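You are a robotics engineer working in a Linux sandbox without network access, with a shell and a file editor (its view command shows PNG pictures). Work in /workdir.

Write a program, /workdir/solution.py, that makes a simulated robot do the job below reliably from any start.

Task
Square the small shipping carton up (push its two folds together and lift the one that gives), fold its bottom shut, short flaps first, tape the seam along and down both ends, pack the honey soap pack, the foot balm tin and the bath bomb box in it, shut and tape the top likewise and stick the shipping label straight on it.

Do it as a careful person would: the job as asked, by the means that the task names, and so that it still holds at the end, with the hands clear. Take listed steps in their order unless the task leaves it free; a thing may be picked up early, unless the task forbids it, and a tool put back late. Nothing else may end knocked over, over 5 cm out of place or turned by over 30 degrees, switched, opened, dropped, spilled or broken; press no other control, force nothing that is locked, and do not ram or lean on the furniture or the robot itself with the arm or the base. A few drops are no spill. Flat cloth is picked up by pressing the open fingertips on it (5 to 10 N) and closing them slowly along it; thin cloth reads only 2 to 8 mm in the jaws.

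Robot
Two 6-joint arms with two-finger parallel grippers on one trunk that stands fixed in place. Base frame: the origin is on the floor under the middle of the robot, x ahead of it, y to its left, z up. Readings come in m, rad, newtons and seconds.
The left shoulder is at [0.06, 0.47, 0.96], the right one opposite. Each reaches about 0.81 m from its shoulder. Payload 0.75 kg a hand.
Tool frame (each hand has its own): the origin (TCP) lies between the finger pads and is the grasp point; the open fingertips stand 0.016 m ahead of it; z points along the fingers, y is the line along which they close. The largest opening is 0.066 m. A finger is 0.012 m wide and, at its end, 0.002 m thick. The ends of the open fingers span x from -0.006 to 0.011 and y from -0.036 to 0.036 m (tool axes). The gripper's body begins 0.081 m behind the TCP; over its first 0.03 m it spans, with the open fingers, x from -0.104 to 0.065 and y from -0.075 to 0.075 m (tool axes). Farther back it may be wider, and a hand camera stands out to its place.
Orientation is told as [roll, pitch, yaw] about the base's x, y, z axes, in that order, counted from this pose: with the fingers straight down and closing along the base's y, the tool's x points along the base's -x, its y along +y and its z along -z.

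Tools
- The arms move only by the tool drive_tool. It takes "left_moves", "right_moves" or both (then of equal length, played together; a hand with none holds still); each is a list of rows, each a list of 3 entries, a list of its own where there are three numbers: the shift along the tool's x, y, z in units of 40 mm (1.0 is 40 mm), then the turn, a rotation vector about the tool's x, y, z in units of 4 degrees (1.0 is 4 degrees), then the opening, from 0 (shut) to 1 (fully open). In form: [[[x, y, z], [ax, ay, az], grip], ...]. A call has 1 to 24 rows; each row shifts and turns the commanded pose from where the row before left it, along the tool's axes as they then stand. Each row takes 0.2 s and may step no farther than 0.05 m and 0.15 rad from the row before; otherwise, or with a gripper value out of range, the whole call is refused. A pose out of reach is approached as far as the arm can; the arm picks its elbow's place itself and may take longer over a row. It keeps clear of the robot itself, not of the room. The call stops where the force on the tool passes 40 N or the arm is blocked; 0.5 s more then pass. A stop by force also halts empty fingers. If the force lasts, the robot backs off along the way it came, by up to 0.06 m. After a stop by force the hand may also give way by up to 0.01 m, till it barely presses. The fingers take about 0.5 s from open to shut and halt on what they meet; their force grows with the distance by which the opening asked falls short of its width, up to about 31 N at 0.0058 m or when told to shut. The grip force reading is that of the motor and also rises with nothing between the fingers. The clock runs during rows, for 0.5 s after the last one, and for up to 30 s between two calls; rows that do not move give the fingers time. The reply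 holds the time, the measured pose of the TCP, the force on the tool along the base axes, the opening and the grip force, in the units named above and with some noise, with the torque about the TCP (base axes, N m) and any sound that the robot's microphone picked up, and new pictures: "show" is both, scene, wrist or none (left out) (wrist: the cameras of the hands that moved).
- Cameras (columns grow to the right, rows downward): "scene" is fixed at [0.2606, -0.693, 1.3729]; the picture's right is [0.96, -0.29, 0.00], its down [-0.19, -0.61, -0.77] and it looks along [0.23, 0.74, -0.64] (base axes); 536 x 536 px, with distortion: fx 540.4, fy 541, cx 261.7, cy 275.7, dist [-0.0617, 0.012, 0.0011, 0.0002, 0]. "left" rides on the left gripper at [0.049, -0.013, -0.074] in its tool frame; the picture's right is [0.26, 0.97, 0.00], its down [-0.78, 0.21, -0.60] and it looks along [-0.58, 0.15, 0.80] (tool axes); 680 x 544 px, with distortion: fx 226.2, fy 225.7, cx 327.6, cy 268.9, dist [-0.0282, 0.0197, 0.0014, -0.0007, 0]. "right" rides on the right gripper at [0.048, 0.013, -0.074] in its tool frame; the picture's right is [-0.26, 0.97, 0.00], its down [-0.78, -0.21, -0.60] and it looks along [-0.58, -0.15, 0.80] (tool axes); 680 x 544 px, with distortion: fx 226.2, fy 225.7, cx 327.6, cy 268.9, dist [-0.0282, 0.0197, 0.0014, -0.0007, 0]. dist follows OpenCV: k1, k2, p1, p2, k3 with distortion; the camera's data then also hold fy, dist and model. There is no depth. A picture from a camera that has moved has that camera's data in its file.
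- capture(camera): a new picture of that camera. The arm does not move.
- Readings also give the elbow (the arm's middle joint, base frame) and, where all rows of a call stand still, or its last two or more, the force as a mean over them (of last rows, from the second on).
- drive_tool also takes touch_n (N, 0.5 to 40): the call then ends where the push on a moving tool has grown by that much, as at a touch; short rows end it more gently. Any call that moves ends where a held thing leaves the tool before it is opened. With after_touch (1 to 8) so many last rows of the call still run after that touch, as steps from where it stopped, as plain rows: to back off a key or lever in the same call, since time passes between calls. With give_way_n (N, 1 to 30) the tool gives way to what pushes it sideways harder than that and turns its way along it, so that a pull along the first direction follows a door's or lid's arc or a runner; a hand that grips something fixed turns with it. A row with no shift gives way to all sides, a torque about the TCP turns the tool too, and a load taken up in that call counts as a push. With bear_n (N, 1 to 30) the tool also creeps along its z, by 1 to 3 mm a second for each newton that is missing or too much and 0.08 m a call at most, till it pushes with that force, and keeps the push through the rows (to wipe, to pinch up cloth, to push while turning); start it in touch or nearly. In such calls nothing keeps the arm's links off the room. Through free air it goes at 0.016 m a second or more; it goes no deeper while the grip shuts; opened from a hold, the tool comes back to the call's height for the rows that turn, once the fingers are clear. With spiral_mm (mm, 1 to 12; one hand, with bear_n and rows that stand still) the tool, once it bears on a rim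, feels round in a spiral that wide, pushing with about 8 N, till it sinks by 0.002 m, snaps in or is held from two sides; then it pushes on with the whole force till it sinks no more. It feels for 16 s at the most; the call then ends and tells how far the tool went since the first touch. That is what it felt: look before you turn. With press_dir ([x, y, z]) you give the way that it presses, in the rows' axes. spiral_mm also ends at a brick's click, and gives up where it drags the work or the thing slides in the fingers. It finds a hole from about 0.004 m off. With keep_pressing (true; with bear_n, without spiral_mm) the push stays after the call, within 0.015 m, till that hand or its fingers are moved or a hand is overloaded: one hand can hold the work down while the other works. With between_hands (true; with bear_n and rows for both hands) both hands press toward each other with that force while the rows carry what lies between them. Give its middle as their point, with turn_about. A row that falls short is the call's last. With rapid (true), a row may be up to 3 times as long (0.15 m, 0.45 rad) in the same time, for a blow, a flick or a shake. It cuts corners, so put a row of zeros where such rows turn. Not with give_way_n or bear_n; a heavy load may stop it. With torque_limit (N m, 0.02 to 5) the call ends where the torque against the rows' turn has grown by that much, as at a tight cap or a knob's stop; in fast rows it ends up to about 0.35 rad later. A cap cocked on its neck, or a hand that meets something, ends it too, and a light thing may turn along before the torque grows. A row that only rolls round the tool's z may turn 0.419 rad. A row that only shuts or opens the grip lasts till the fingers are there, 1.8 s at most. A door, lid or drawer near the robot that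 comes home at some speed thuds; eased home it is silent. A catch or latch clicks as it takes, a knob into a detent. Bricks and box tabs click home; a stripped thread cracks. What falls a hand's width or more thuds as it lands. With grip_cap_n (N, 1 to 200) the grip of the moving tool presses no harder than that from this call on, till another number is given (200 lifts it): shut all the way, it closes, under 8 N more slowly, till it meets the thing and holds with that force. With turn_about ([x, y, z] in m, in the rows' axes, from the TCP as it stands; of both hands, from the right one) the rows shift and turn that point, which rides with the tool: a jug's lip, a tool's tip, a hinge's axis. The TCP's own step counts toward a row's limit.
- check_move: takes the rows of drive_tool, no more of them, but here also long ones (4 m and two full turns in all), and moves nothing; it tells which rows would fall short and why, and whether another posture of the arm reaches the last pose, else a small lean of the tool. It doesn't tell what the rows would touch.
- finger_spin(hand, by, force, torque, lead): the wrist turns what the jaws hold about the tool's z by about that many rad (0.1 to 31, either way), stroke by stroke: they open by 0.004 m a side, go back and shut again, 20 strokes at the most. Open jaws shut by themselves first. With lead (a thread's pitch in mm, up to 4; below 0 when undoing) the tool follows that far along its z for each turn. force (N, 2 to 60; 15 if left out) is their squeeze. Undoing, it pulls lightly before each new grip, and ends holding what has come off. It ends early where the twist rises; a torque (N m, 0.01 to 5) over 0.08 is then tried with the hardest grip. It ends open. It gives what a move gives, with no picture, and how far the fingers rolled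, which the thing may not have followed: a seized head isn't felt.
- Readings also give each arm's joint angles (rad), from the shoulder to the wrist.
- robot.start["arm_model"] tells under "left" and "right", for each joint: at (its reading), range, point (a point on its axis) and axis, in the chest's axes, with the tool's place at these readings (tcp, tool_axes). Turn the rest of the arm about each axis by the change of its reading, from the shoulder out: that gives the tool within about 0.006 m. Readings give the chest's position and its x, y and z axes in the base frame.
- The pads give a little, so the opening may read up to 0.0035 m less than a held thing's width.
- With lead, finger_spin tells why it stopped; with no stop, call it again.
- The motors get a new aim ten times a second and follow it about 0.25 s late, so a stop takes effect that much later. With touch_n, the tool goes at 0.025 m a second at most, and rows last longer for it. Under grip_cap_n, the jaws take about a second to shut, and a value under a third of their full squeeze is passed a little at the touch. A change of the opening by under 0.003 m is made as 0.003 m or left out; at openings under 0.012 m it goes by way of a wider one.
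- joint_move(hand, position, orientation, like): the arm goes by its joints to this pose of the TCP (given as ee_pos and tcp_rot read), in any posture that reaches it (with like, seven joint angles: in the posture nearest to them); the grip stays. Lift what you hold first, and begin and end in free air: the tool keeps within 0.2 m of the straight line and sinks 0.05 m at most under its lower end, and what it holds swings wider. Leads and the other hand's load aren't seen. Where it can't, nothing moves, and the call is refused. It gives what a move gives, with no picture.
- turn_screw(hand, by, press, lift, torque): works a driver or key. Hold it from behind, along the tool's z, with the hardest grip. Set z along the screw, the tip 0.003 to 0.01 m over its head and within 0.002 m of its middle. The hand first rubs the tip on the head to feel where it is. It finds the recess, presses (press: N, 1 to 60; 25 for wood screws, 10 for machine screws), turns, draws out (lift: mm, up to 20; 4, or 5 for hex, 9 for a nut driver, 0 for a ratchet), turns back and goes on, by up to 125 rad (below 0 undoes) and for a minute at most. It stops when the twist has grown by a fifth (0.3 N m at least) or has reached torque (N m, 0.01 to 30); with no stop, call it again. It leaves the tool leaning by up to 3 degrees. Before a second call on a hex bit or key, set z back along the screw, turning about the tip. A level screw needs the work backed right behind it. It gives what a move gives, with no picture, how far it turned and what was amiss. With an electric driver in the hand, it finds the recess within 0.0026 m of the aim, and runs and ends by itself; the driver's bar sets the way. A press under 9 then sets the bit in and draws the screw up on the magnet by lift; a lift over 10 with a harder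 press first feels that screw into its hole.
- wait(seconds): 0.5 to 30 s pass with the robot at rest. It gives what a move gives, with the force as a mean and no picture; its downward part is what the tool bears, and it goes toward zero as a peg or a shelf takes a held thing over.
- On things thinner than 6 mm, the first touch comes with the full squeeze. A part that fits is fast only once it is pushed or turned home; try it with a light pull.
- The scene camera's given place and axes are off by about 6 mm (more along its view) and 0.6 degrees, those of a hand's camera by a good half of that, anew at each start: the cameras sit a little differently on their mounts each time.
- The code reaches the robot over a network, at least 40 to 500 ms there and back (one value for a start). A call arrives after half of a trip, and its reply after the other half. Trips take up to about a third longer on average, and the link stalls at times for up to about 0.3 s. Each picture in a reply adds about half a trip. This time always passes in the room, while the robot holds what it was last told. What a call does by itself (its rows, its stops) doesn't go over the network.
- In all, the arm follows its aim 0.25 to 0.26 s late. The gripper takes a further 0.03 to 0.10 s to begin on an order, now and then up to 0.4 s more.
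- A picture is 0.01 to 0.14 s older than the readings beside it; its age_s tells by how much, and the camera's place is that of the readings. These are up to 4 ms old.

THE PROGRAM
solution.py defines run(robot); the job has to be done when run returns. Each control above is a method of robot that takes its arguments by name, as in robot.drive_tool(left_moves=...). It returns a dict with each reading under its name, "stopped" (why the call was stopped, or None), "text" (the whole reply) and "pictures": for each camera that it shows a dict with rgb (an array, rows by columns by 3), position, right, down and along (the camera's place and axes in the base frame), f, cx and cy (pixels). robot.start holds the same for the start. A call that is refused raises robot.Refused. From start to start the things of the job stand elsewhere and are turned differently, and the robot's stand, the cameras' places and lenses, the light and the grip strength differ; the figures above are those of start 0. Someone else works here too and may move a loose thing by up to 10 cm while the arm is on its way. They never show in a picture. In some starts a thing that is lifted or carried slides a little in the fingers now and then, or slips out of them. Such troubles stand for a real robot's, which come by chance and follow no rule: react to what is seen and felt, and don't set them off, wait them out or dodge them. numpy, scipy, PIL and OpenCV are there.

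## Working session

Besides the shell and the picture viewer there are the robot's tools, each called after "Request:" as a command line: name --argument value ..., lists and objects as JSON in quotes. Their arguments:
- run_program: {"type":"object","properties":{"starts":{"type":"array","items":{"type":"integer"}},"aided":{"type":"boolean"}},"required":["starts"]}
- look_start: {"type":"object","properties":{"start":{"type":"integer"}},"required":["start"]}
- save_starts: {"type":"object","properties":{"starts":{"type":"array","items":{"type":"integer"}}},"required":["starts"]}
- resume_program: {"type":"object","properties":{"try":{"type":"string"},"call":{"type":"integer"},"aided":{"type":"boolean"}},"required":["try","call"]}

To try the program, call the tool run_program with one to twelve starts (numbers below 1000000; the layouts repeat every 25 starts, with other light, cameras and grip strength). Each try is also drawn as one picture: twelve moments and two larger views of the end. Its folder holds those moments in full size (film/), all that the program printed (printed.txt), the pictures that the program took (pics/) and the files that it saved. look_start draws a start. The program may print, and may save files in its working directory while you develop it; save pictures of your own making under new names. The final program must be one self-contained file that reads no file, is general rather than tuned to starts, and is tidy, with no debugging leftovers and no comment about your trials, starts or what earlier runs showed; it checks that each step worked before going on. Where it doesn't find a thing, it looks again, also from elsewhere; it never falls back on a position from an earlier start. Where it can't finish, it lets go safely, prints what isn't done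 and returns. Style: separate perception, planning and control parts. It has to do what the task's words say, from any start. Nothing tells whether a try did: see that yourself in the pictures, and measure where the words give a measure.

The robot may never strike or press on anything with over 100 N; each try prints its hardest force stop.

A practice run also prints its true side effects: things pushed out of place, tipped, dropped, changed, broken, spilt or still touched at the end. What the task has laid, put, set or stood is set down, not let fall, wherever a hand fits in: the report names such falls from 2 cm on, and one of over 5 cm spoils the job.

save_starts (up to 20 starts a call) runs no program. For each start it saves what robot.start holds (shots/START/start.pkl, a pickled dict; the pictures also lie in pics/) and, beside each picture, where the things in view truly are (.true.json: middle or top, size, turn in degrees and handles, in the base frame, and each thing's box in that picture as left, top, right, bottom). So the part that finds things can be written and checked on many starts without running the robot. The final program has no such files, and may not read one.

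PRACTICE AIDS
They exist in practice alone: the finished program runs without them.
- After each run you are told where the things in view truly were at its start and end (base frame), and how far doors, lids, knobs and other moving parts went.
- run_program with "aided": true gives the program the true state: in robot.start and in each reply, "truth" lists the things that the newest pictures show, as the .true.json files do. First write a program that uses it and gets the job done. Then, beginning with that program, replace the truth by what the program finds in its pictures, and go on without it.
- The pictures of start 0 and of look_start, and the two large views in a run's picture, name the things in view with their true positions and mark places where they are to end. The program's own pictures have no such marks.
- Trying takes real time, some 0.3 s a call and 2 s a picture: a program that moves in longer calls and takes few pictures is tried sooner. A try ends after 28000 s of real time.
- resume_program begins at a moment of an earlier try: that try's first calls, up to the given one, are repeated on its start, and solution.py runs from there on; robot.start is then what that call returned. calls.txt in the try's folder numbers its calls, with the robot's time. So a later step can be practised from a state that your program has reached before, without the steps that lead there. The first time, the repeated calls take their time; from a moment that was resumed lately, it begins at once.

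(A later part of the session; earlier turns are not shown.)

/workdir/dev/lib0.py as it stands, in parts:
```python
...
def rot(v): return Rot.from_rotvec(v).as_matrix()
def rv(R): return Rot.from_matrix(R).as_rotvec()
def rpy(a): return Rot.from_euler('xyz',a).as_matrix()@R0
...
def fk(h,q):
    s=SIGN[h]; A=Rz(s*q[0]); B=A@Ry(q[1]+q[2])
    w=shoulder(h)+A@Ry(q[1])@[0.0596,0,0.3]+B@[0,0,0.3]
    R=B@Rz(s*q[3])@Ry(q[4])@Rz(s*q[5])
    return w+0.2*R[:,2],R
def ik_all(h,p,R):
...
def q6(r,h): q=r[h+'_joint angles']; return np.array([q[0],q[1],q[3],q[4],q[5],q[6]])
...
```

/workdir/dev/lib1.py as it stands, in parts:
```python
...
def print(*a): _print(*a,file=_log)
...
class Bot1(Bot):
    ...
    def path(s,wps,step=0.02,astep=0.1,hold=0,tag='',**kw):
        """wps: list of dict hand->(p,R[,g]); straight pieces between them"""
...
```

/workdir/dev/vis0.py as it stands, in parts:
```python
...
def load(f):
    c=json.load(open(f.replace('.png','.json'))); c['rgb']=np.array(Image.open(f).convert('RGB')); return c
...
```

View /tmp/a.png

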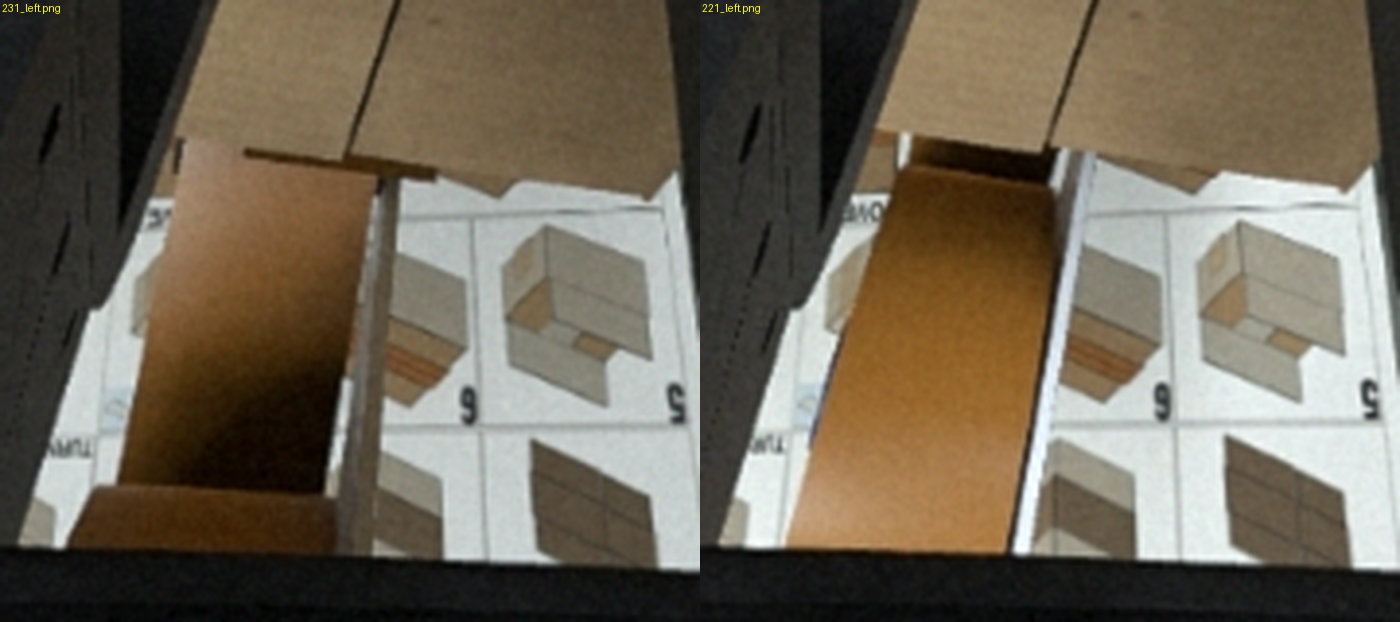

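```bash
cd /workdir
python3 /tmp/ident.py; python3 - <<'EOF'
import pickle
s=pickle.load(open('/workdir/shots/2/start.pkl','rb'))
print([k for k in s]); print(s['arm_model'])
EOF
```

```text
left 499 fk err 0.0005688747576584048
0 k 84.9 bias deg 0.02 res deg 0.35 dq pct [-3.396 -1.099 -0.11   0.318  6.122] tau [-5.205 -1.395 -0.155  0.371  1.687]
1 k 267.1 bias deg 0.88 res deg 0.70 dq pct [-1.503 -0.594  0.479  1.838 11.907] tau [-10.543  -5.832  -0.236   0.647   1.632]
2 k 283.4 bias deg 0.30 res deg 0.44 dq pct [-1.05  -0.441  0.118  0.917  4.188] tau [-5.129 -3.264 -0.307  0.721  1.959]
3 k 73.4 bias deg -0.17 res deg 0.36 dq pct [-8.039 -0.677 -0.098  0.508  1.232] tau [-0.913 -0.207  0.021  0.286  1.278]
4 k 172.0 bias deg 0.06 res deg 0.31 dq pct [-6.377 -0.367  0.052  0.499  0.975] tau [-1.249 -0.521  0.049  0.859  1.463]
5 k 29.0 bias deg 0.06 res deg 0.35 dq pct [-1.429 -0.477  0.14   0.506  8.791] tau [-0.357 -0.049  0.01   0.066  0.247]
right 502 fk err 0.0005063550819671646
0 k 77.4 bias deg -0.06 res deg 0.32 dq pct [-4.775 -1.827 -0.248  0.195  0.549] tau [-5.156 -1.965 -0.144  0.267  0.813]
1 k 215.6 bias deg 0.68 res deg 0.65 dq pct [-11.471  -0.35    0.28    1.527   2.819] tau [-6.251 -2.078 -0.232  0.529  2.415]
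2 k 237.6 bias deg 0.41 res deg 0.52 dq pct [-4.222 -0.256  0.422  0.906 18.346] tau [-3.019 -1.135 -0.212  0.671  1.696]
3 k 71.1 bias deg -0.18 res deg 0.37 dq pct [-4.195 -0.959 -0.269  0.152  1.419] tau [-1.366 -0.53  -0.068  0.159  1.188]
4 k 193.9 bias deg -0.01 res deg 0.33 dq pct [-3.139 -0.397 -0.023  0.381  1.13 ] tau [-1.055 -0.485 -0.004  0.499  1.155]
5 k 33.3 bias deg 0.06 res deg 0.35 dq pct [-25.088  -0.386   0.033   0.54   29.625] tau [-0.364 -0.08  -0.011  0.044  0.378]
['stopped', 'text', 'time', 'left_ee_pos', 'left_tcp_rot', 'left_ft_force', 'left_moment', 'left_grip_width', 'left_grasp_force', 'left_joint angles', 'left_elbow', 'right_ee_pos', 'right_tcp_rot', 'right_ft_force', 'right_moment', 'right_grip_width', 'right_grasp_force', 'right_joint angles', 'right_elbow', 'chest position', 'chest axes', 'pictures', 'arm_model']
{'left': {'at': [0.91682, 0.3454, 0.0, 1.26048, 0.00035, 1.55945, 0.91124], 'range': [[-3.05433, 3.05433], [-1.81514, 1.22173], [0.0, 0.0], [0.03491, 3.10669], [-3.05433, 3.05433], [-1.8326, 2.19911], [-3.05433, 3.05433]], 'point': [[0.06, 0.47, -0.048], [0.06, 0.47, 0.0], [0.06, 0.47, 0.0], [0.1559, 0.3449, 0.2621], [0.2775, 0.1863, 0.2551], [0.3383, 0.107, 0.2516], [0.3367, 0.1089, 0.1468]], 'axis': [[0.0, 0.0, -1.0], [0.7937, 0.6084, 0.0], [0.0, 0.0, 0.0], [0.7937, 0.6084, 0.0], [-0.608, 0.7932, 0.0352], [0.7937, 0.6084, -0.0004], [0.0149, -0.0187, 0.9997]], 'slides': [False, False, False, False, False, False, False], 'tcp': [0.3354, 0.1107, 0.0519], 'tool_axes': [[-0.9999, 0.0047, 0.0142], [0.005, 0.9998, 0.0187], [-0.0141, 0.0187, -0.9997]]}, 'right': {'at': [0.87633, 0.12235, 0.0, 1.42192, 0.00105, 1.61687, 0.87057], 'range': [[-3.05433, 3.05433], [-1.81514, 1.22173], [0.0, 0.0], [0.03491, 3.10669], [-3.05433, 3.05433], [-1.8326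, 2.19911], [-3.05433, 3.05433]], 'point': [[0.06, -0.47, -0.0481], [0.06, -0.47, 0.0], [0.06, -0.47, 0.0], [0.1212, -0.3965, 0.2905], [0.2492, -0.2428, 0.2958], [0.3131, -0.166, 0.2985], [0.3118, -0.1675, 0.1938]], 'axis': [[0.0, 0.0, 1.0], [-0.7684, 0.6399, 0.0], [0.0, 0.0, 0.0], [-0.7684, 0.6399, 0.0], [0.6397, 0.7682, 0.0267], [-0.7685, 0.6399, 0.0011], [-0.0133, -0.0142, -0.9998]], 'slides': [False, False, False, False, False, False, False], 'tcp': [0.3106, -0.1688, 0.0988], 'tool_axes': [[-0.9999, -0.005, 0.0125], [-0.0052, 0.9999, -0.0141], [-0.0125, -0.0142, -0.9998]]}}
```

```bash
cd /workdir; cat > solution.py <<'EOF'
import os,sys,time
sys.path.insert(0,'/workdir/dev')
from lib2 import *
def run(robot):
    b=Bot1(robot); rng=np.random.default_rng(1); out=[]
    q={h:q6(b.last,h) for h in ('left','right')}
    def ok(h,qq):
        p,R=fk(h,qq); w=p-0.2*R[:,2]
        return (qq>LO+.2).all() and (qq<HI-.2).all() and qq[2]>0.45 and qq[4]>0.35 and p[2]>0.98 and w[2]>1.02 and 0.28<p[0]<0.55 and 0.12<-SIGN[h]*p[1]<0.6 and abs(qq[3])<1.2
    for k in range(50):
        sc=(0.25,0.05,0.02,0.008,0.12)[k%5]
        tg={}
        for h in q:
            for _ in range(3000):
                qq=q[h]+rng.normal(size=6)*sc*np.array([1,1,1.2,1,1,1.5])
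                if ok(h,qq): break
            else: qq=q[h]
            tg[h]=qq
        n=max(2,int(max(np.abs(tg[h]-q[h]).max() for h in q)/0.04)+1)
        b.path([{h:fk(h,q[h]+(tg[h]-q[h])*(i+1)/n) for h in q} for i in range(n)],step=0.045,astep=0.14,tag='m',hold=k%2)
        q=tg; out.append((dict(q),{k:v for k,v in b.last.items() if k not in('pictures','truth')}))
        if k%10==9:
            b.last=robot.wait(seconds=2); out.append((dict(q),{k:v for k,v in b.last.items() if k not in('pictures','truth')}))
    pickle.dump(out,open('fric.pkl','wb'))
EOF
```

```text
(no output)
```

Request:
run_program --starts '[2,3,4,5]'

```text
start 2: the program ran to its end; ended at 114 s after 55 calls; force stops 0; side effects: none; picture: runs/046_start2/film.png
truly, at the start (base frame, m): small shipping carton middle [0.445, -0.145, 0.742], turned -90.0 degrees; honey soap pack middle [0.461, 0.181, 0.754], turned 15.0 degrees; small shipping carton inside top [0.4, -0.145, 0.818], turned -90.0 degrees; foot balm tin middle [0.426, 0.086, 0.756], turned -16.0 degrees; bath bomb box middle [0.329, 0.103, 0.761], turned 121.0 degrees; shipping label middle [0.585, 0.125, 0.815], turned -90.0 degrees; small shipping carton left bottom flap middle [0.36, -0.11, 0.748], turned to 0.0 degrees (shut 90.0, open 0.0); small shipping carton front bottom flap middle [0.356, -0.145, 0.742], turned to 0.0 degrees (shut 90.0, open 0.0); small shipping carton back bottom flap middle [0.356, -0.295, 0.751], turned to 0.0 degrees (shut 90.0, open 0.0); small shipping carton left wall middle [0.445, -0.11, 0.748], turned to 2.0 degrees (shut 90.0, open 0.0); small shipping carton back wall middle [0.445, -0.295, 0.751], turned to 178.0 degrees (shut 90.0, open 0.0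); label feeder middle [0.611, 0.125, 0.777], turned -90.0 degrees; small shipping carton left top flap middle [0.53, -0.11, 0.748], turned to 0.0 degrees (shut 90.0, open 0.0); small shipping carton front top flap middle [0.534, -0.145, 0.742], turned to 0.0 degrees (shut 90.0, open 0.0); small shipping carton back top flap middle [0.534, -0.295, 0.751], turned to 0.0 degrees (shut 90.0, open 0.0)
truly, at the end (base frame, m): small shipping carton middle [0.445, -0.145, 0.742], turned -90.0 degrees; honey soap pack middle [0.461, 0.181, 0.754], turned 15.0 degrees; small shipping carton inside top [0.4, -0.145, 0.818], turned -90.0 degrees; foot balm tin middle [0.426, 0.086, 0.756], turned -16.0 degrees; bath bomb box middle [0.329, 0.103, 0.761], turned 121.0 degrees; shipping label middle [0.585, 0.125, 0.815], turned -90.0 degrees
truly, parts that move: small shipping carton left bottom flap turns from 90 (shut) to 0 (open) degrees: 0 at the start, 0 to 0 on the way, 0 at the end; small shipping carton front bottom flap turns from 90 (shut) to 0 (open) degrees: 0 at the start, 0 to 0 on the way, 0 at the end; small shipping carton back bottom flap turns from 90 (shut) to 0 (open) degrees: 0 at the start, 0 to 0 on the way, 0 at the end; small shipping carton left wall turns from 90 (shut) to 0 (open) degrees: 2 at the start, 2 to 2 on the way, 2 at the end; small shipping carton back wall turns from 90 (shut) to 0 (open) degrees: 178 at the start, 178 to 178 on the way, 178 at the end; small shipping carton left top flap turns from 90 (shut) to 0 (open) degrees: 0 at the start, 0 to 0 on the way, 0 at the end; small shipping carton front top flap turns from 90 (shut) to 0 (open) degrees: 0 at the start, 0 to 0 on the way, 0 at the end; small shipping carton back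 top flap turns from 90 (shut) to 0 (open) degrees: 0 at the start, 0 to 0 on the way, 0 at the end

start 3: the program ran to its end; ended at 116 s after 55 calls; force stops 0; side effects: none; picture: runs/046_start3/film.png
truly, at the start (base frame, m): small shipping carton middle [0.489, -0.165, 0.742], turned -86.0 degrees; honey soap pack middle [0.432, 0.169, 0.754], turned 175.0 degrees; small shipping carton inside top [0.444, -0.168, 0.818], turned -86.0 degrees; foot balm tin middle [0.309, 0.027, 0.756], turned 12.0 degrees; bath bomb box middle [0.416, 0.016, 0.761], turned 128.0 degrees; shipping label middle [0.641, 0.1, 0.815], turned -63.0 degrees; small shipping carton back wall middle [0.499, -0.315, 0.751], turned to 178.0 degrees (shut 90.0, open 0.0); small shipping carton back bottom flap middle [0.41, -0.32, 0.751], turned to 0.0 degrees (shut 90.0, open 0.0); small shipping carton back top flap middle [0.587, -0.309, 0.751], turned to 0.0 degrees (shut 90.0, open 0.0); small shipping carton front bottom flap middle [0.4, -0.171, 0.742], turned to 0.0 degrees (shut 90.0, open 0.0); small shipping carton left wall middle [0.487, -0.13, 0.748], turned to 2.0 degrees (shut 90.0, open 0.0); small shipping carton left bottom flap middle [0.402, -0.136, 0.748], turned to 0.0 degrees (shut 90.0, open 0.0); small shipping carton front top flap middle [0.578, -0.159, 0.742], turned to 0.0 degrees (shut 90.0, open 0.0); blue tape gun middle [0.506, -0.556, 0.769], turned -4.0 degrees; small shipping carton left top flap middle [0.571, -0.124, 0.748], turned to 0.0 degrees (shut 90.0, open 0.0); leaflet middle [0.803, -0.29, 0.873], turned -85.0 degrees
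truly, at the end (base frame, m): small shipping carton middle [0.489, -0.165, 0.742], turned -86.0 degrees; honey soap pack middle [0.432, 0.169, 0.754], turned 175.0 degrees; small shipping carton inside top [0.444, -0.168, 0.818], turned -86.0 degrees; foot balm tin middle [0.309, 0.027, 0.756], turned 12.0 degrees; bath bomb box middle [0.416, 0.016, 0.761], turned 128.0 degrees; shipping label middle [0.641, 0.1, 0.815], turned -63.0 degrees
truly, parts that move: small shipping carton back wall turns from 90 (shut) to 0 (open) degrees: 178 at the start, 178 to 178 on the way, 178 at the end; small shipping carton back bottom flap turns from 90 (shut) to 0 (open) degrees: 0 at the start, 0 to 0 on the way, 0 at the end; small shipping carton back top flap turns from 90 (shut) to 0 (open) degrees: 0 at the start, 0 to 0 on the way, 0 at the end; small shipping carton front bottom flap turns from 90 (shut) to 0 (open) degrees: 0 at the start, 0 to 0 on the way, 0 at the end; small shipping carton left wall turns from 90 (shut) to 0 (open) degrees: 2 at the start, 2 to 2 on the way, 2 at the end; small shipping carton left bottom flap turns from 90 (shut) to 0 (open) degrees: 0 at the start, 0 to 0 on the way, 0 at the end; small shipping carton front top flap turns from 90 (shut) to 0 (open) degrees: 0 at the start, 0 to 0 on the way, 0 at the end; small shipping carton left top flap turns from 90 (shut) to 0 (open) degrees: 0 at the start, 0 to 0 on the way, 0 at the end

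start 4: the program ran to its end; ended at 109 s after 56 calls; force stops 0; side effects: none; picture: runs/046_start4/film.png
truly, at the start (base frame, m): small shipping carton middle [0.441, -0.173, 0.742], turned -83.0 degrees; honey soap pack middle [0.434, 0.201, 0.754], turned 27.0 degrees; small shipping carton inside top [0.397, -0.179, 0.818], turned -83.0 degrees; foot balm tin middle [0.61, -0.058, 0.756], turned 176.0 degrees; bath bomb box middle [0.452, 0.019, 0.761], turned -149.0 degrees; shipping label middle [0.561, 0.109, 0.815], turned -102.0 degrees; small shipping carton back wall middle [0.46, -0.322, 0.751], turned to 178.0 degrees (shut 90.0, open 0.0); small shipping carton back bottom flap middle [0.372, -0.333, 0.751], turned to 0.0 degrees (shut 90.0, open 0.0); small shipping carton left bottom flap middle [0.353, -0.149, 0.748], turned to 0.0 degrees (shut 90.0, open 0.0); small shipping carton left wall middle [0.437, -0.138, 0.748], turned to 2.0 degrees (shut 90.0, open 0.0); small shipping carton back top flap middle [0.548, -0.311, 0.751], turned to 0.0 degrees (shut 90.0, open 0.0); label feeder middle [0.587, 0.104, 0.777], turned -102.0 degrees; small shipping carton front bottom flap middle [0.353, -0.184, 0.742], turned to 0.0 degrees (shut 90.0, open 0.0); small shipping carton left top flap middle [0.521, -0.128, 0.748], turned to 0.0 degrees (shut 90.0, open 0.0); small shipping carton front top flap middle [0.529, -0.162, 0.742], turned to 0.0 degrees (shut 90.0, open 0.0); blue tape gun middle [0.554, -0.596, 0.769], turned 5.0 degrees
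truly, at the end (base frame, m): small shipping carton middle [0.441, -0.173, 0.742], turned -83.0 degrees; honey soap pack middle [0.434, 0.201, 0.754], turned 27.0 degrees; small shipping carton inside top [0.397, -0.179, 0.818], turned -83.0 degrees; foot balm tin middle [0.61, -0.058, 0.756], turned 176.0 degrees; bath bomb box middle [0.452, 0.019, 0.761], turned -149.0 degrees; shipping label middle [0.561, 0.109, 0.815], turned -102.0 degrees
truly, parts that move: small shipping carton back wall turns from 90 (shut) to 0 (open) degrees: 178 at the start, 178 to 178 on the way, 178 at the end; small shipping carton back bottom flap turns from 90 (shut) to 0 (open) degrees: 0 at the start, 0 to 0 on the way, 0 at the end; small shipping carton left bottom flap turns from 90 (shut) to 0 (open) degrees: 0 at the start, 0 to 0 on the way, 0 at the end; small shipping carton left wall turns from 90 (shut) to 0 (open) degrees: 2 at the start, 2 to 2 on the way, 2 at the end; small shipping carton back top flap turns from 90 (shut) to 0 (open) degrees: 0 at the start, 0 to 0 on the way, 0 at the end; small shipping carton front bottom flap turns from 90 (shut) to 0 (open) degrees: 0 at the start, 0 to 0 on the way, 0 at the end; small shipping carton left top flap turns from 90 (shut) to 0 (open) degrees: 0 at the start, 0 to 0 on the way, 0 at the end; small shipping carton front top flap turns from 90 (shut) to 0 (open) degrees: 0 at the start, 0 to 0 on the way, 0 at the end

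start 5: the program ran to its end; ended at 117 s after 55 calls; force stops 0; side effects: none; picture: runs/046_start5/film.png
truly, at the start (base frame, m): small shipping carton middle [0.416, -0.253, 0.742], turned -110.0 degrees; honey soap pack middle [0.484, -0.078, 0.754], turned -1.0 degrees; small shipping carton inside top [0.374, -0.238, 0.818], turned -110.0 degrees; foot balm tin middle [0.418, 0.122, 0.756], turned -98.0 degrees; bath bomb box middle [0.357, -0.032, 0.761], turned 17.0 degrees; shipping label middle [0.572, 0.047, 0.815], turned -107.0 degrees; small shipping carton back top flap middle [0.449, -0.424, 0.751], turned to 0.0 degrees (shut 90.0, open 0.0); small shipping carton back wall middle [0.365, -0.394, 0.751], turned to 178.0 degrees (shut 90.0, open 0.0); small shipping carton front top flap middle [0.5, -0.283, 0.742], turned to 0.0 degrees (shut 90.0, open 0.0); small shipping carton left top flap middle [0.508, -0.249, 0.748], turned to 0.0 degrees (shut 90.0, open 0.0); small shipping carton left wall middle [0.428, -0.22, 0.748], turned to 2.0 degrees (shut 90.0, open 0.0); small shipping carton back bottom flap middle [0.281, -0.364, 0.751], turned to 0.0 degrees (shut 90.0, open 0.0); small shipping carton left bottom flap middle [0.348, -0.191, 0.748], turned to 0.0 degrees (shut 90.0, open 0.0); label feeder middle [0.597, 0.04, 0.777], turned -107.0 degrees; small shipping carton front bottom flap middle [0.332, -0.223, 0.742], turned to 0.0 degrees (shut 90.0, open 0.0); leaflet middle [0.758, -0.426, 0.873], turned -97.0 degrees
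truly, at the end (base frame, m): small shipping carton middle [0.416, -0.253, 0.742], turned -110.0 degrees; honey soap pack middle [0.484, -0.078, 0.754], turned -1.0 degrees; small shipping carton inside top [0.374, -0.238, 0.818], turned -110.0 degrees; foot balm tin middle [0.418, 0.122, 0.756], turned -98.0 degrees; bath bomb box middle [0.357, -0.032, 0.761], turned 17.0 degrees; shipping label middle [0.572, 0.047, 0.815], turned -107.0 degrees; small shipping carton left top flap middle [0.508, -0.249, 0.748], turned to 0.0 degrees (shut 90.0, open 0.0); small shipping carton front top flap middle [0.5, -0.283, 0.742], turned to 0.0 degrees (shut 90.0, open 0.0); small shipping carton left wall middle [0.428, -0.22, 0.748], turned to 2.0 degrees (shut 90.0, open 0.0)
truly, parts that move: small shipping carton back top flap turns from 90 (shut) to 0 (open) degrees: 0 at the start, 0 to 0 on the way, 0 at the end; small shipping carton back wall turns from 90 (shut) to 0 (open) degrees: 178 at the start, 178 to 178 on the way, 178 at the end; small shipping carton front top flap turns from 90 (shut) to 0 (open) degrees: 0 at the start, 0 to 0 on the way, 0 at the end; small shipping carton left top flap turns from 90 (shut) to 0 (open) degrees: 0 at the start, 0 to 0 on the way, 0 at the end; small shipping carton left wall turns from 90 (shut) to 0 (open) degrees: 2 at the start, 2 to 2 on the way, 2 at the end; small shipping carton back bottom flap turns from 90 (shut) to 0 (open) degrees: 0 at the start, 0 to 0 on the way, 0 at the end; small shipping carton left bottom flap turns from 90 (shut) to 0 (open) degrees: 0 at the start, 0 to 0 on the way, 0 at the end; small shipping carton front bottom flap turns from 90 (shut) to 0 (open) degrees: 0 at the start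, 0 to 0 on the way, 0 at the end
```

```bash
cd /workdir; ls -la --time-style=full-iso runs/04[6-9]*/fric.pkl runs/04[6-9]*/solution.py
```

```text
-rw-r--r-- 1 agent agent 113547 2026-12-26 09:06:14.626464168 +0000 runs/046_start2/fric.pkl
-rw-r--r-- 1 agent agent   1199 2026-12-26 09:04:13.970537014 +0000 runs/046_start2/solution.py
-rw-r--r-- 1 agent agent 113668 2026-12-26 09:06:24.962742574 +0000 runs/046_start3/fric.pkl
-rw-r--r-- 1 agent agent   1199 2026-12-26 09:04:14.753451061 +0000 runs/046_start3/solution.py
-rw-r--r-- 1 agent agent 113906 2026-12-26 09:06:20.393292700 +0000 runs/046_start4/fric.pkl
-rw-r--r-- 1 agent agent   1199 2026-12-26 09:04:14.186748447 +0000 runs/046_start4/solution.py
-rw-r--r-- 1 agent agent 113910 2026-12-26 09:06:23.129377703 +0000 runs/046_start5/fric.pkl
-rw-r--r-- 1 agent agent   1199 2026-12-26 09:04:15.011087612 +0000 runs/046_start5/solution.py
```

```bash
cd /workdir
cat > /tmp/fr.py <<'EOF'
import sys,glob; sys.path.insert(0,'/workdir/dev')
from lib0 import *
np.set_printoptions(precision=2,suppress=True,linewidth=200)
def jac(h,q):
    p,R=fk(h,q); J=np.zeros((6,6))
    for i in range(6):
        d=np.zeros(6); d[i]=1e-5; p2,R2=fk(h,q+d); J[:3,i]=(p2-p)/1e-5; J[3:,i]=rv(R2@R.T)/1e-5
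    return J
for f in sorted(glob.glob('runs/046*/fric.pkl')):
    D=pickle.load(open(f,'rb'))
    for h in ('left','right'):
        qc=np.array([d[0][h] for d in D]); qm=np.array([q6(d[1],h) for d in D])
        e=np.degrees(qm-qc); dq=np.degrees(np.diff(qc,axis=0,prepend=qc[:1])); dm=np.degrees(np.diff(qm,axis=0,prepend=qm[:1]))
        tau=np.array([jac(h,q).T@np.r_[d[1][h+'_ft_force'],d[1][h+'_moment']] for q,d in zip(qm,D)])
        o=f[9:15]+h[0]
        for i in range(6):
            up=dm[:,i]>0.5; dn=dm[:,i]<-0.5
            o+=' | %5.2f(%.2f) %5.2f(%.2f)'%(e[up,i].mean(),e[up,i].std(),e[dn,i].mean(),e[dn,i].std())
        print(o)
        if f.endswith('2/fric.pkl') and h=='right':
            for k in range(24): print('    ',dq[k,:3],dm[k,:3],e[k,:3],tau[k,:3],np.degrees(qm[k,1:3]))
EOF
python3 /tmp/fr.py
```

```text
start2l | -1.84(1.58) -1.96(2.53) | -0.82(0.62)  0.16(0.93) |  0.36(0.71)  1.77(0.78) |  2.02(2.58)  2.30(1.80) | -0.13(0.47)  0.25(0.49) | -1.12(0.47) -0.50(0.68)
start2r | -0.45(0.32) -0.10(0.32) | -0.07(0.41)  0.96(0.43) | -0.48(0.51) -0.10(0.63) |  0.31(0.37)  0.64(0.20) |  0.32(0.40)  0.34(0.26) | -0.38(0.16)  0.29(0.29)
     [0. 0. 0.] [0. 0. 0.] [0.2  0.42 0.09] [-0.22  0.34 -0.15] [ 3.72 81.7 ]
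     [-1.47 -4.72  0.58] [-1.6  -4.41  0.17] [ 0.07  0.73 -0.31] [-0.02 -0.11 -0.5 ] [-0.69 81.88]
     [0.68 1.02 0.44] [0.23 0.   0.23] [-0.38 -0.29 -0.53] [ 0.21 -0.1  -0.36] [-0.69 82.1 ]
     [ 0.02  0.13 -0.54] [0.   0.17 0.11] [-0.41 -0.25  0.13] [0.01 0.31 0.59] [-0.52 82.22]
     [-5.57  5.17  2.09] [-5.1   5.04  1.66] [ 0.07 -0.38 -0.3 ] [ 0.36 -0.13 -0.4 ] [ 4.53 83.88]
     [ 12.66   9.74 -11.  ] [ 12.2    9.68 -10.08] [-0.39 -0.43  0.62] [0.02 0.09 0.64] [14.21 73.8 ]
     [-0.4   0.09 -4.9 ] [ 0.17  0.4  -5.21] [ 0.18 -0.12  0.31] [-0.05 -0.04  0.67] [14.61 68.58]
     [ 2.01 -0.13 -0.95] [ 1.72  0.11 -0.86] [-0.11  0.12  0.39] [0.26 0.41 0.69] [14.73 67.72]
     [ 0.7  -0.7  -1.36] [ 0.4   0.   -1.15] [-0.41  0.82  0.6 ] [0.18 0.39 0.27] [14.73 66.58]
     [-2.79  1.91 -1.46] [-2.29  0.69 -1.49] [ 0.09 -0.41  0.57] [-0.04 -0.54  0.04] [15.41 65.09]
     [0. 0. 0.] [ 0.    0.11 -0.11] [ 0.09 -0.29  0.46] [-0.65  0.08  0.19] [15.53 64.97]
     [ 7.33 -6.03 -3.93] [ 6.88 -5.1  -3.9 ] [-0.36  0.64  0.49] [ 0.07  0.11 -0.18] [10.43 61.08]
     [-1.7  -0.36 -0.25] [-1.09 -0.23 -0.86] [ 0.24  0.77 -0.12] [-0.04  0.42  0.26] [10.2  60.22]
     [ 0.56  0.18 -1.28] [ 0.11  0.   -1.32] [-0.21  0.58 -0.16] [0.03 0.07 0.12] [10.2 58.9]
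     [-0.31 -0.01 -0.7 ] [ 0.    0.   -0.17] [0.1  0.6  0.37] [0.15 0.28 0.41] [10.2  58.73]
     [-3.01 -1.42 -2.75] [-2.92 -0.8  -3.61] [ 0.19  1.22 -0.49] [-0.05  0.67  0.29] [ 9.4  55.12]
     [-22.05   8.86  -6.1 ] [-22.4    7.79  -5.84] [-0.16  0.14 -0.24] [-0.01  0.59  0.86] [17.19 49.27]
     [-3.99 -0.65 -3.01] [-4.18 -0.11 -2.35] [-0.35  0.68  0.42] [-0.19  0.27  0.23] [17.07 46.93]
     [-0.26 -1.2  -1.26] [-0.29 -0.8  -1.6 ] [-0.38  1.07  0.09] [ 0.13  0.28 -0.1 ] [16.27 45.32]
     [ 0.22  0.73 -1.25] [ 0.   -0.17 -1.72] [-0.6   0.16 -0.38] [-0.01  0.56  0.88] [16.1 43.6]
     [-3.81  6.08 -0.05] [-3.55  5.39  0.4 ] [-0.35 -0.53  0.07] [-0.01 -0.31 -0.18] [21.49 44.  ]
     [0. 0. 0.] [0.   0.11 0.  ] [-0.35 -0.42  0.07] [ 0.21 -0.92 -0.58] [21.6 44. ]
     [  9.66  14.4  -12.65] [  9.51  15.13 -13.29] [-0.5   0.31 -0.57] [0.05 0.29 0.79] [36.73 30.71]
     [-1.92  1.55  0.4 ] [-1.26  1.66 -0.11] [ 0.16  0.42 -1.09] [0.03 0.18 0.64] [38.39 30.6 ]
start3l | -1.74(0.98) -1.56(1.18) | -0.68(0.51) -0.02(0.73) |  0.50(0.90)  1.32(0.80) |  1.83(1.20)  1.48(0.77) |  0.05(0.43)  0.04(0.52) | -0.95(0.45) -0.30(0.46)
start3r | -0.52(0.75) -0.34(0.92) | -0.73(0.27) -0.25(0.51) |  0.52(0.61)  1.07(0.56) |  0.26(1.25)  0.50(0.65) | -0.31(0.38) -0.18(0.40) | -0.32(0.23)  0.11(0.38)
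start4l | -1.39(1.02) -1.83(1.78) | -1.42(0.50) -0.58(0.85) |  1.01(0.87)  1.85(0.80) |  1.83(1.58)  1.24(0.99) | -0.66(0.39) -0.24(0.35) | -0.75(0.37)  0.08(0.45)
start4r | -1.38(0.90) -2.17(2.59) | -0.36(0.34)  0.35(0.63) |  0.04(0.24)  0.78(0.35) |  2.12(2.36)  1.47(1.31) |  0.21(0.50)  0.55(0.46) | -1.26(1.24) -0.57(1.19)
start5l | -2.27(1.64) -2.91(2.20) | -1.39(0.52) -0.76(0.62) |  1.54(0.73)  2.29(0.86) |  2.77(1.60)  3.37(2.08) | -0.77(0.59) -0.22(0.60) | -1.16(0.31) -0.66(0.51)
start5r | -0.78(0.80) -0.36(0.67) | -0.30(0.57)  0.05(0.58) |  0.28(0.76)  0.28(0.91) |  0.49(0.93)  0.75(0.74) | -0.01(0.52)  0.05(0.34) | -0.34(0.14)  0.12(0.19)
```

```bash
cd /workdir; cat > /tmp/fr2.py <<'EOF'
import sys,glob; sys.path.insert(0,'/workdir/dev')
from lib0 import *
np.set_printoptions(precision=1,suppress=True,linewidth=200)
for f,h in (('runs/046_start2/fric.pkl','left'),('runs/046_start4/fric.pkl','right')):
    D=pickle.load(open(f,'rb'))
    for d in D[:55:2]:
        qc=d[0][h]; p,R=fk(h,qc); pm=np.array(d[1][h+'_ee_pos']); Rm=rpy(d[1][h+'_tcp_rot'])
        print(p*1e3,(pm-p)*1e3,np.degrees(rv(Rm@R.T)),np.degrees(qc),np.degrees(q6(d[1],h)-qc),[l for l in d[1]['text'].split('\n') if ':' not in l][:1])
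    print()
EOF
python3 /tmp/fr2.py
```

```text
[ 392.2  131.5 1077.6] [-0.6  0.1 -9.9] [1.  1.3 0.3] [41.9 17.5 63.9  8.6 90.  45.9] [-0.1  0.9  0.5  0.1  0.2  0.3] []
[ 423.4  192.7 1133.6] [ 0.5 -1.7 -6.8] [0.2 1.2 0.2] [34.1 11.  63.2  7.5 90.6 46. ] [-0.1  0.7  0.3  0.5  0.1  0.1] []
[ 417.5  170.  1165.4] [-0.4  4.4 -0.7] [-0.1  0.6  0.8] [36.1 15.7 50.1  9.2 98.5 42.7] [-0.5 -0.7  1.2  0.4 -0.2  0.3] []
[ 430.8  142.3 1160.2] [ 3.   2.4 -0.8] [-0.4  0.4  0.7] [37.  10.1 63.1 11.2 78.1  7.3] [-0.7  0.1  0.1  0.6 -0.1  0.2] []
[ 434.4  138.6 1147.8] [-1.6  3.7  0.2] [-0.1  0.7  0.2] [36.9 10.8 64.4 11.9 76.6  5.2] [-0.5 -0.4  0.4  0.6  0.5 -0.1] []
[ 513.3  193.7 1160.8] [-2.6  2.9 -0.3] [-0.2  0.5 -0.5] [28.3 14.9 57.4  8.4 74.2 10.7] [-0.4 -0.5  0.8  0.9  0.2 -0.9] []
[ 342.8  201.7 1477.6] [ 4.1  5.3 -4.7] [-0.   0.4  0.3] [30.8 -2.9 35.  26.7 72.4 16.5] [-1.7 -1.1  2.7  1.8 -0.7 -1.1] []
[ 358.3  214.4 1477.9] [-1.7  4.5  0.3] [-0.3  0.1 -0.3] [28.5 -1.9 33.4 25.4 72.9 19.6] [-1.2 -0.8  1.   1.7 -0.  -0.7] []
[ 282.8  320.5 1563.8] [-3.9  7.4  0.7] [-1.1  0.1 -0.1] [ 15.6 -17.   37.6  27.3  66.2 -35.8] [-5.  -1.2  1.6  5.7 -0.1 -1.1] []
[ 302.9  327.  1568.1] [-6.4  8.1  0. ] [-1.1  0.  -0.4] [ 12.9 -14.   34.3  27.9  65.8 -39.4] [-5.  -1.9  2.4  5.9 -0.2 -1.2] []
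[ 289.4  356.4 1572.9] [-4.4  9.1  1.9] [-1.3  0.1 -0.3] [  4.4 -17.4  36.3  31.5  66.6 -47.6] [-8.6 -0.7  0.6  9.3  1.  -1.4] []
[ 304.   339.4 1483.4] [-2.5  9.5  1.1] [-1.2 -0.3  0.2] [ 16.9 -22.3  50.5  16.3  74.7 -58.1] [-6.  -1.1  1.3  6.  -0.  -2.1] []
[ 325.1  353.2 1485.1] [-2.7  6.9 -2.9] [-1.2  0.4 -0.1] [ 14.3 -18.7  45.7  14.1  76.9 -55. ] [-4.2 -1.6  2.5  4.5 -0.5 -1.2] []
[ 415.5  397.7 1383.5] [-4.8  3.   1.9] [-0.7 -0.9 -0.6] [  6.3 -11.3  52.4   9.5  82.5 -54.2] [-1.5 -1.5  1.8  2.  -1.2 -1.2] []
[ 455.9  306.2 1153.3] [0.1 5.5 3.2] [-0.8 -0.1  0.8] [  9.8  16.8  53.8  29.8 109.5 -55.3] [-1.  -0.7  0.6  0.7 -0.3 -0.2] []
[ 454.   302.1 1148.2] [-2.1  1.5  0.9] [-0.5  0.1  0. ] [ 10.6  17.6  53.6  29.7 110.4 -58.8] [-0.3 -0.6  0.8  0.4 -0.2 -0.2] []
[448.4 395.5 986.6] [-0.8 -2.1  1.1] [-1.  -0.3 -0.2] [ -0.4  28.2  72.5  24.4 110.8 -44.4] [-0.  -0.3  0.4  0.6 -0.2 -0.6] []
[ 457.8  277.7 1060.3] [0.3 4.1 2. ] [-0.5 -0.   0.5] [  7.4  18.   77.   44.3  94.7 -64.9] [-0.7 -0.4  0.5  0.3  0.  -0.3] []
[ 473.6  288.4 1071.8] [-1.5  0.4  1.9] [-0.7 -0.4 -0.5] [  5.8  18.4  73.8  44.1  94.5 -66.1] [-0.2 -0.3  0.4  0.6  0.1 -1. ] []
[ 546.3  357.1 1000.8] [-1.3 -2.2  1.2] [-1.   0.7 -0.2] [ -2.   23.5  77.9  41.6  77.5 -69.9] [-0.   0.3 -0.1  0.9  0.8  0.1] []
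[ 542.3  364.1 1014.2] [-2.9  1.  -2.2] [-0.9  0.7  0.1] [ -2.9  20.9  79.5  41.9  76.9 -70.9] [-0.4 -0.1  0.9  0.8  0.2 -0.4] []
[ 491.4  377.2 1050.8] [ 1.5 -0.2 -7.2] [-0.9  1.1 -0.1] [ -7.5  13.5  86.6  48.   85.4 -71.6] [-0.1  1.2  0.2  0.6  0.2 -0.3] []
[ 429.3  341.2 1226.3] [-0.1  4.4 -8.2] [-1.   2.   0.5] [  0.9 -11.4  83.5  39.   77.8 -94.9] [-1.1  0.2  1.4  1.1  0.6 -0. ] []
[ 438.8  358.5 1210.9] [ 0.5  4.5 -8.4] [-0.5  1.5 -0.1] [ -2.3 -11.1  86.5  40.8  76.3 -93.7] [-1.   0.5  0.9  0.8  0.7 -0.8] []
[ 504.2  425.1 1210.3] [-2.5  3.  -4.9] [-1.   1.  -0.3] [-12.9  -5.   85.5  50.6  67.8 -97.9] [-0.9  0.   0.9  1.1  0.8 -0.5] []
[ 534.6  343.6 1379.3] [ 3.4  8.2 -6.8] [-0.5  0.5  0.1] [   6.2   -6.9   74.1   45.5   31.6 -130.6] [-1.5  0.   1.2  3.1  0.1 -2.5] []
[ 549.4  348.1 1364.1] [-2.3  8.6 -4. ] [-0.5  0.5  0.3] [   5.1   -4.8   73.7   46.5   32.3 -127.5] [-1.4 -0.8  1.6  1.8  0.3 -1.3] []
[ 543.6  292.6 1391. ] [ 0.   8.6 -3.5] [-0.3  0.4  0.4] [  10.1   -1.3   68.1   56.4   32.5 -111.9] [-1.3 -0.6  1.4  1.6  0.3 -1.2] []

[ 345.5 -578.6 1232.3] [ 1.  -0.4 -6.2] [1.1 0.5 0.4] [-16.9 -19.3  79.6  -5.9  93.8  26.4] [-0.9  0.2  0.9  1.4 -0.3 -0.8] []
[ 333.4 -581.4 1250.1] [-4.1 -2.3  2.4] [ 0.7 -1.2 -0.7] [-17.7 -23.   80.6  -6.6  91.1  22.6] [-1.7 -0.8  0.4  1.3 -0.5 -0.3] []
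[ 348.2 -587.  1249.7] [-0.9 -1.2 -1.5] [ 1.1 -0.2 -0.3] [-18.5 -25.9  86.5  -5.7  80.    9.9] [-1.1  0.   0.1  1.3  0.  -0.3] []
[ 306.3 -532.5 1334.3] [-3.9 -0.8 -2. ] [ 0.9 -0.1  0.3] [-14.5 -31.5  75.2   0.4  86.6 -16. ] [-2.5 -0.7  1.   2.6 -0.1 -1.3] []
[ 304.8 -529.  1337.6] [-2.5 -2.8 -3.8] [ 0.9  0.  -0.3] [-15.  -31.5  74.6   1.8  87.  -16.5] [-2.6 -0.7  1.3  2.4 -0.3 -1.1] []
[ 304.  -464.1 1296.4] [-3.5 -4.1  0.6] [ 0.  -0.3 -0.2] [-11.2 -38.9  89.7  15.7  79.6 -12.6] [-2.7 -0.5  0.3  1.9  0.5 -1.9] []
[ 292.5 -501.2 1363.3] [-5.5 -2.  -3.1] [0.6 0.  0.2] [-21.9 -40.1  82.7  17.4  74.5   3.3] [-5.8 -1.   1.2  5.8  1.3 -3.7] []
[ 289.6 -492.6 1389.1] [-5.4 -3.8 -1.4] [ 0.4 -0.2 -0.3] [-21.7 -40.2  80.2  19.6  72.1   1. ] [-6.9 -0.7  0.8  6.6  1.6 -3.7] []
[ 367.1 -472.5 1432.2] [-5.5 -4.7 -1. ] [ 0.2 -0.1 -0.2] [-13.9 -22.4  60.   21.8  74.1  19.6] [-2.6 -0.9  1.   2.3  0.4 -1.4] []
[ 359.3 -469.8 1446. ] [-5.  -3.8 -0.7] [ 0.7  0.2 -0.2] [-16.3 -22.7  58.5  25.9  74.1  15.4] [-2.5 -0.6  0.7  2.4  0.7 -0.7] []
[ 305.8 -410.1 1433.2] [-4.8 -3.3  3.1] [ 0.7 -0.5 -0.3] [ -8.8 -27.3  59.6  29.2  83.8  10. ] [-3.5 -0.6  0.1  3.2  0.6 -0.8] []
[ 392.8 -362.5 1272.6] [-1.3 -4.4  1.8] [ 0.  -0.5 -0.5] [ -6.   -1.1  60.5  48.6 109.1  11.7] [-0.8 -0.6  0.3  0.2  0.  -0.4] []
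[ 391.6 -374.4 1247.1] [-1.5 -0.8  3.4] [-0.  -0.5  0.1] [ -6.9  -0.1  63.4  46.6 112.    5. ] [-0.2 -0.1 -0.4  0.2  0.2 -0.1] []
[ 410.6 -452.3 1092.9] [0.3 1.5 3.7] [ 0.4 -1.1  0.5] [-17.3  10.7  82.4  41.1 112.6  17.9] [ 0.2 -0.2 -0.2  0.5 -0.  -0.6] []
[ 451.1 -350.8 1154.2] [-0.6  0.4  3.7] [-0.1 -1.   0.3] [ -6.1   8.7  76.8  54.4 100.4 -32.7] [ 0.1 -0.4 -0.3 -0.  -0.  -0.5] []
[ 451.3 -345.  1141.5] [-0.9 -1.6  0.3] [ 0.1  0.5 -0.6] [ -5.4  10.   78.1  55.1 100.5 -34.5] [-0.3 -0.3  0.5  0.1 -0.1  0.4] []
[ 433.1 -372.1 1212.2] [ 1.5 -0.2 -4.3] [0.3 1.2 0. ] [ -8.2   6.1  66.3  51.8 107.5 -56.9] [-0.   0.5  0.4  0.2  0.1  0.2] []
[ 517.3 -478.2 1323.4] [ 4.6 -3.1 -9.9] [1.5 1.7 0.1] [-22.8  11.4  44.3  57.9  90.1 -27.6] [-0.3  0.8  0.9  0.8  0.4  0.4] []
[ 526.5 -495.7 1312.5] [-1.7 -6.3 -0.1] [ 0.4  0.4 -0.5] [-25.   14.5  42.6  60.3  91.6 -27.8] [-0.8  0.1 -0.2  0.3  0.5  0.4] []
[ 534.1 -584.1 1171.3] [-0.4 -5.2  0.6] [ 0.6 -0.8 -0.3] [-30.   18.1  55.3  44.   93.2  -4.4] [-0.8  0.   0.3  1.  -0.3 -0.7] []
[ 523.8 -551.  1168.6] [ 2.1 -4.9 -7.1] [ 1.   0.5 -0.1] [-25.   13.3  60.5  37.7  91.4  -0.5] [-0.7  1.   0.2  0.7  0.  -0.5] []
[ 497.5 -491.6 1212.1] [ 3.5 -7.7 -9.5] [ 0.7  0.9 -0.4] [-22.7  11.7  58.2  49.3 100.2   8.2] [-0.9  1.   0.6  0.2 -0.1 -0.7] []
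[ 409.5 -439.8 1431.7] [ 1.2 -5.2 -4.9] [0.4 0.6 0.5] [-24.9 -11.   56.9  62.1  80.5  46.6] [-1.2  0.3  0.7  1.5  1.  -0.9] []
[ 433.1 -481.7 1403.1] [-3.3 -2.6  0.2] [1.2 0.2 0.2] [-29.2  -7.6  56.8  59.9  82.5  38.4] [-1.1 -0.3  0.7  1.5  0.6 -0. ] []
[ 396.6 -492.8 1381.6] [-0.3 -4.9 -0.3] [ 1.2  0.1 -0. ] [-33.2 -13.   61.9  55.8  88.5  26.8] [-1.4  0.3  0.1  1.6  0.5  0. ] []
[ 509.6 -525.9 1337.6] [-0.2 -2.8 -4.8] [0.6 0.4 0.4] [-24.5   0.4  56.4  44.6  74.7  77.6] [-0.7  0.1  1.   1.2  0.2 -0.9] []
[ 516.4 -520.8 1346.5] [-2.3 -6.8 -0.8] [ 0.8  0.  -0.7] [-23.7   1.2  55.1  45.6  72.9  73.8] [-1.2 -0.4  0.8  0.9 -0.1 -0.2] []
[ 480.7 -388.3 1323.9] [ 3.5 -6.  -3.9] [ 0.6  0.8 -0.8] [-10.   -0.6  59.   50.6  82.6  59.8] [-0.8  0.4  0.2  0.3  0.   0.1] []
```

```bash
cd /workdir; cat > /tmp/fr3.py <<'EOF'
import sys,glob; sys.path.insert(0,'/workdir/dev')
from lib0 import *
from scipy.optimize import least_squares
np.set_printoptions(precision=2,suppress=True,linewidth=200)
def grav(q):
    q1,q2=q[:,1],q[:,2]; a=q1+q2
    r1=0.0596*np.cos(q1)+0.3*np.sin(q1); r2=0.3*np.sin(a)
    zr=np.sin(a)*np.cos(q[:,4])+np.cos(a)*np.cos(q[:,3])*np.sin(q[:,4])
    return (2.3*r1+1.3*r2+0.1*zr)*9.8,(1.3*r2+0.1*zr)*9.8
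for f in sorted(glob.glob('runs/046*/fric.pkl')):
    D=pickle.load(open(f,'rb'))
    for h in ('left','right'):
        qc=np.array([d[0][h] for d in D]); qm=np.array([q6(d[1],h) for d in D]); P=[fk(h,q) for q in qc]
        dm=np.degrees(np.diff(qm,axis=0,prepend=qm[:1])); S=np.sign(dm)*(abs(dm)>0.4); g1,g2=grav(qm)
        def err(x):
            Q=rot(x[:3]); o=[]
            for (p,R),q in zip(P,qc):
                sol=ik_all(h,P[0][0]+x[3:6]+Q@(p-P[0][0]),Q@R)
                o.append(min(sol,key=lambda a:abs(a-q).sum()) if sol else q)
            return np.degrees(qm-np.array(o))
        def res(x):
            e=err(x)+S*x[6:12]
            e[:,1]-=x[12]*g1/10-S[:,1]*x[14]*(abs(g1)/10); e[:,2]-=x[13]*g2/4-S[:,2]*x[15]*abs(g2)/4
            return e*abs(S)
        r=least_squares(lambda x:res(x).ravel(),np.zeros(16),loss='soft_l1',f_scale=0.3,x_scale=[.01]*6+[1]*10)
        x=r.x; print(f[9:15],h[0],'T0',np.degrees(x[:3]),x[3:6]*1e3,'band',x[6:12],'bias',x[12:14],'gband',x[14:],'rms',np.sqrt((res(x)**2).sum(0)/abs(S).sum(0)),'start rot',np.degrees(D[0][1][h+'_tcp_rot']))
print(g1.min(),g1.max())
EOF
python3 /tmp/fr3.py
```

```text
start2 l T0 [-0.95 -0.83  0.07] [0.02 1.64 8.51] band [0.25 0.16 0.86 0.15 0.13 0.35] bias [1.45 0.7 ] gband [ 0.82 -0.37] rms [0.27 0.25 0.51 0.37 0.33 0.29] start rot [-11.12   1.32   3.61]
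start2 r T0 [ 0.76 -0.61 -0.  ] [-0.74 -0.64  5.54] band [ 0.21  0.46 -0.56  0.16  0.05  0.31] bias [1.42 0.47] gband [0.18 0.85] rms [0.14 0.25 0.49 0.2  0.31 0.19] start rot [-16.5    1.89 -32.89]
start3 l T0 [-1.11 -0.83 -0.06] [-3.    5.9   5.56] band [0.16 0.23 0.01 0.12 0.04 0.28] bias [1.67 0.56] gband [0.45 0.28] rms [0.17 0.33 0.57 0.23 0.37 0.26] start rot [-21.72 -13.12  48.59]
start3 r T0 [ 0.25 -1.04  0.02] [-2.38 -1.1   6.74] band [0.21 0.   0.37 0.17 0.   0.3 ] bias [1.39 0.61] gband [ 0.87 -0.08] rms [0.25 0.28 0.53 0.31 0.37 0.27] start rot [  5.39 -36.38   5.21]
start4 l T0 [-1.16 -0.86  0.02] [0.52 0.63 8.77] band [ 0.31 -0.1   0.67  0.1   0.13  0.39] bias [1.52 0.66] gband [ 1.11 -0.51] rms [0.18 0.26 0.5  0.24 0.37 0.15] start rot [16.9   0.52 32.49]
start4 r T0 [ 0.18 -1.01  0.02] [-3.99 -1.5   4.24] band [0.25 0.2  0.76 0.17 0.16 0.42] bias [1.72 0.56] gband [ 0.54 -0.46] rms [0.36 0.1  0.25 0.36 0.19 0.2 ] start rot [  7.62 -24.41 -46.47]
start5 l T0 [-1.11 -0.68 -0.  ] [-2.96  5.59  5.21] band [ 0.21 -0.18 -0.36  0.05  0.11  0.32] bias [0.93 0.81] gband [1.34 0.67] rms [0.28 0.36 0.57 0.33 0.36 0.2 ] start rot [-20.17 -15.3   48.41]
start5 r T0 [ 0.51 -1.29  0.  ] [-1.98 -0.88  8.49] band [ 0.25 -0.01 -0.77  0.1   0.02  0.23] bias [1.09 1.22] gband [0.78 1.18] rms [0.21 0.36 0.62 0.21 0.35 0.17] start rot [  3.27 -36.5    5.9 ]
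1.9575560790601 8.215260312006386
```

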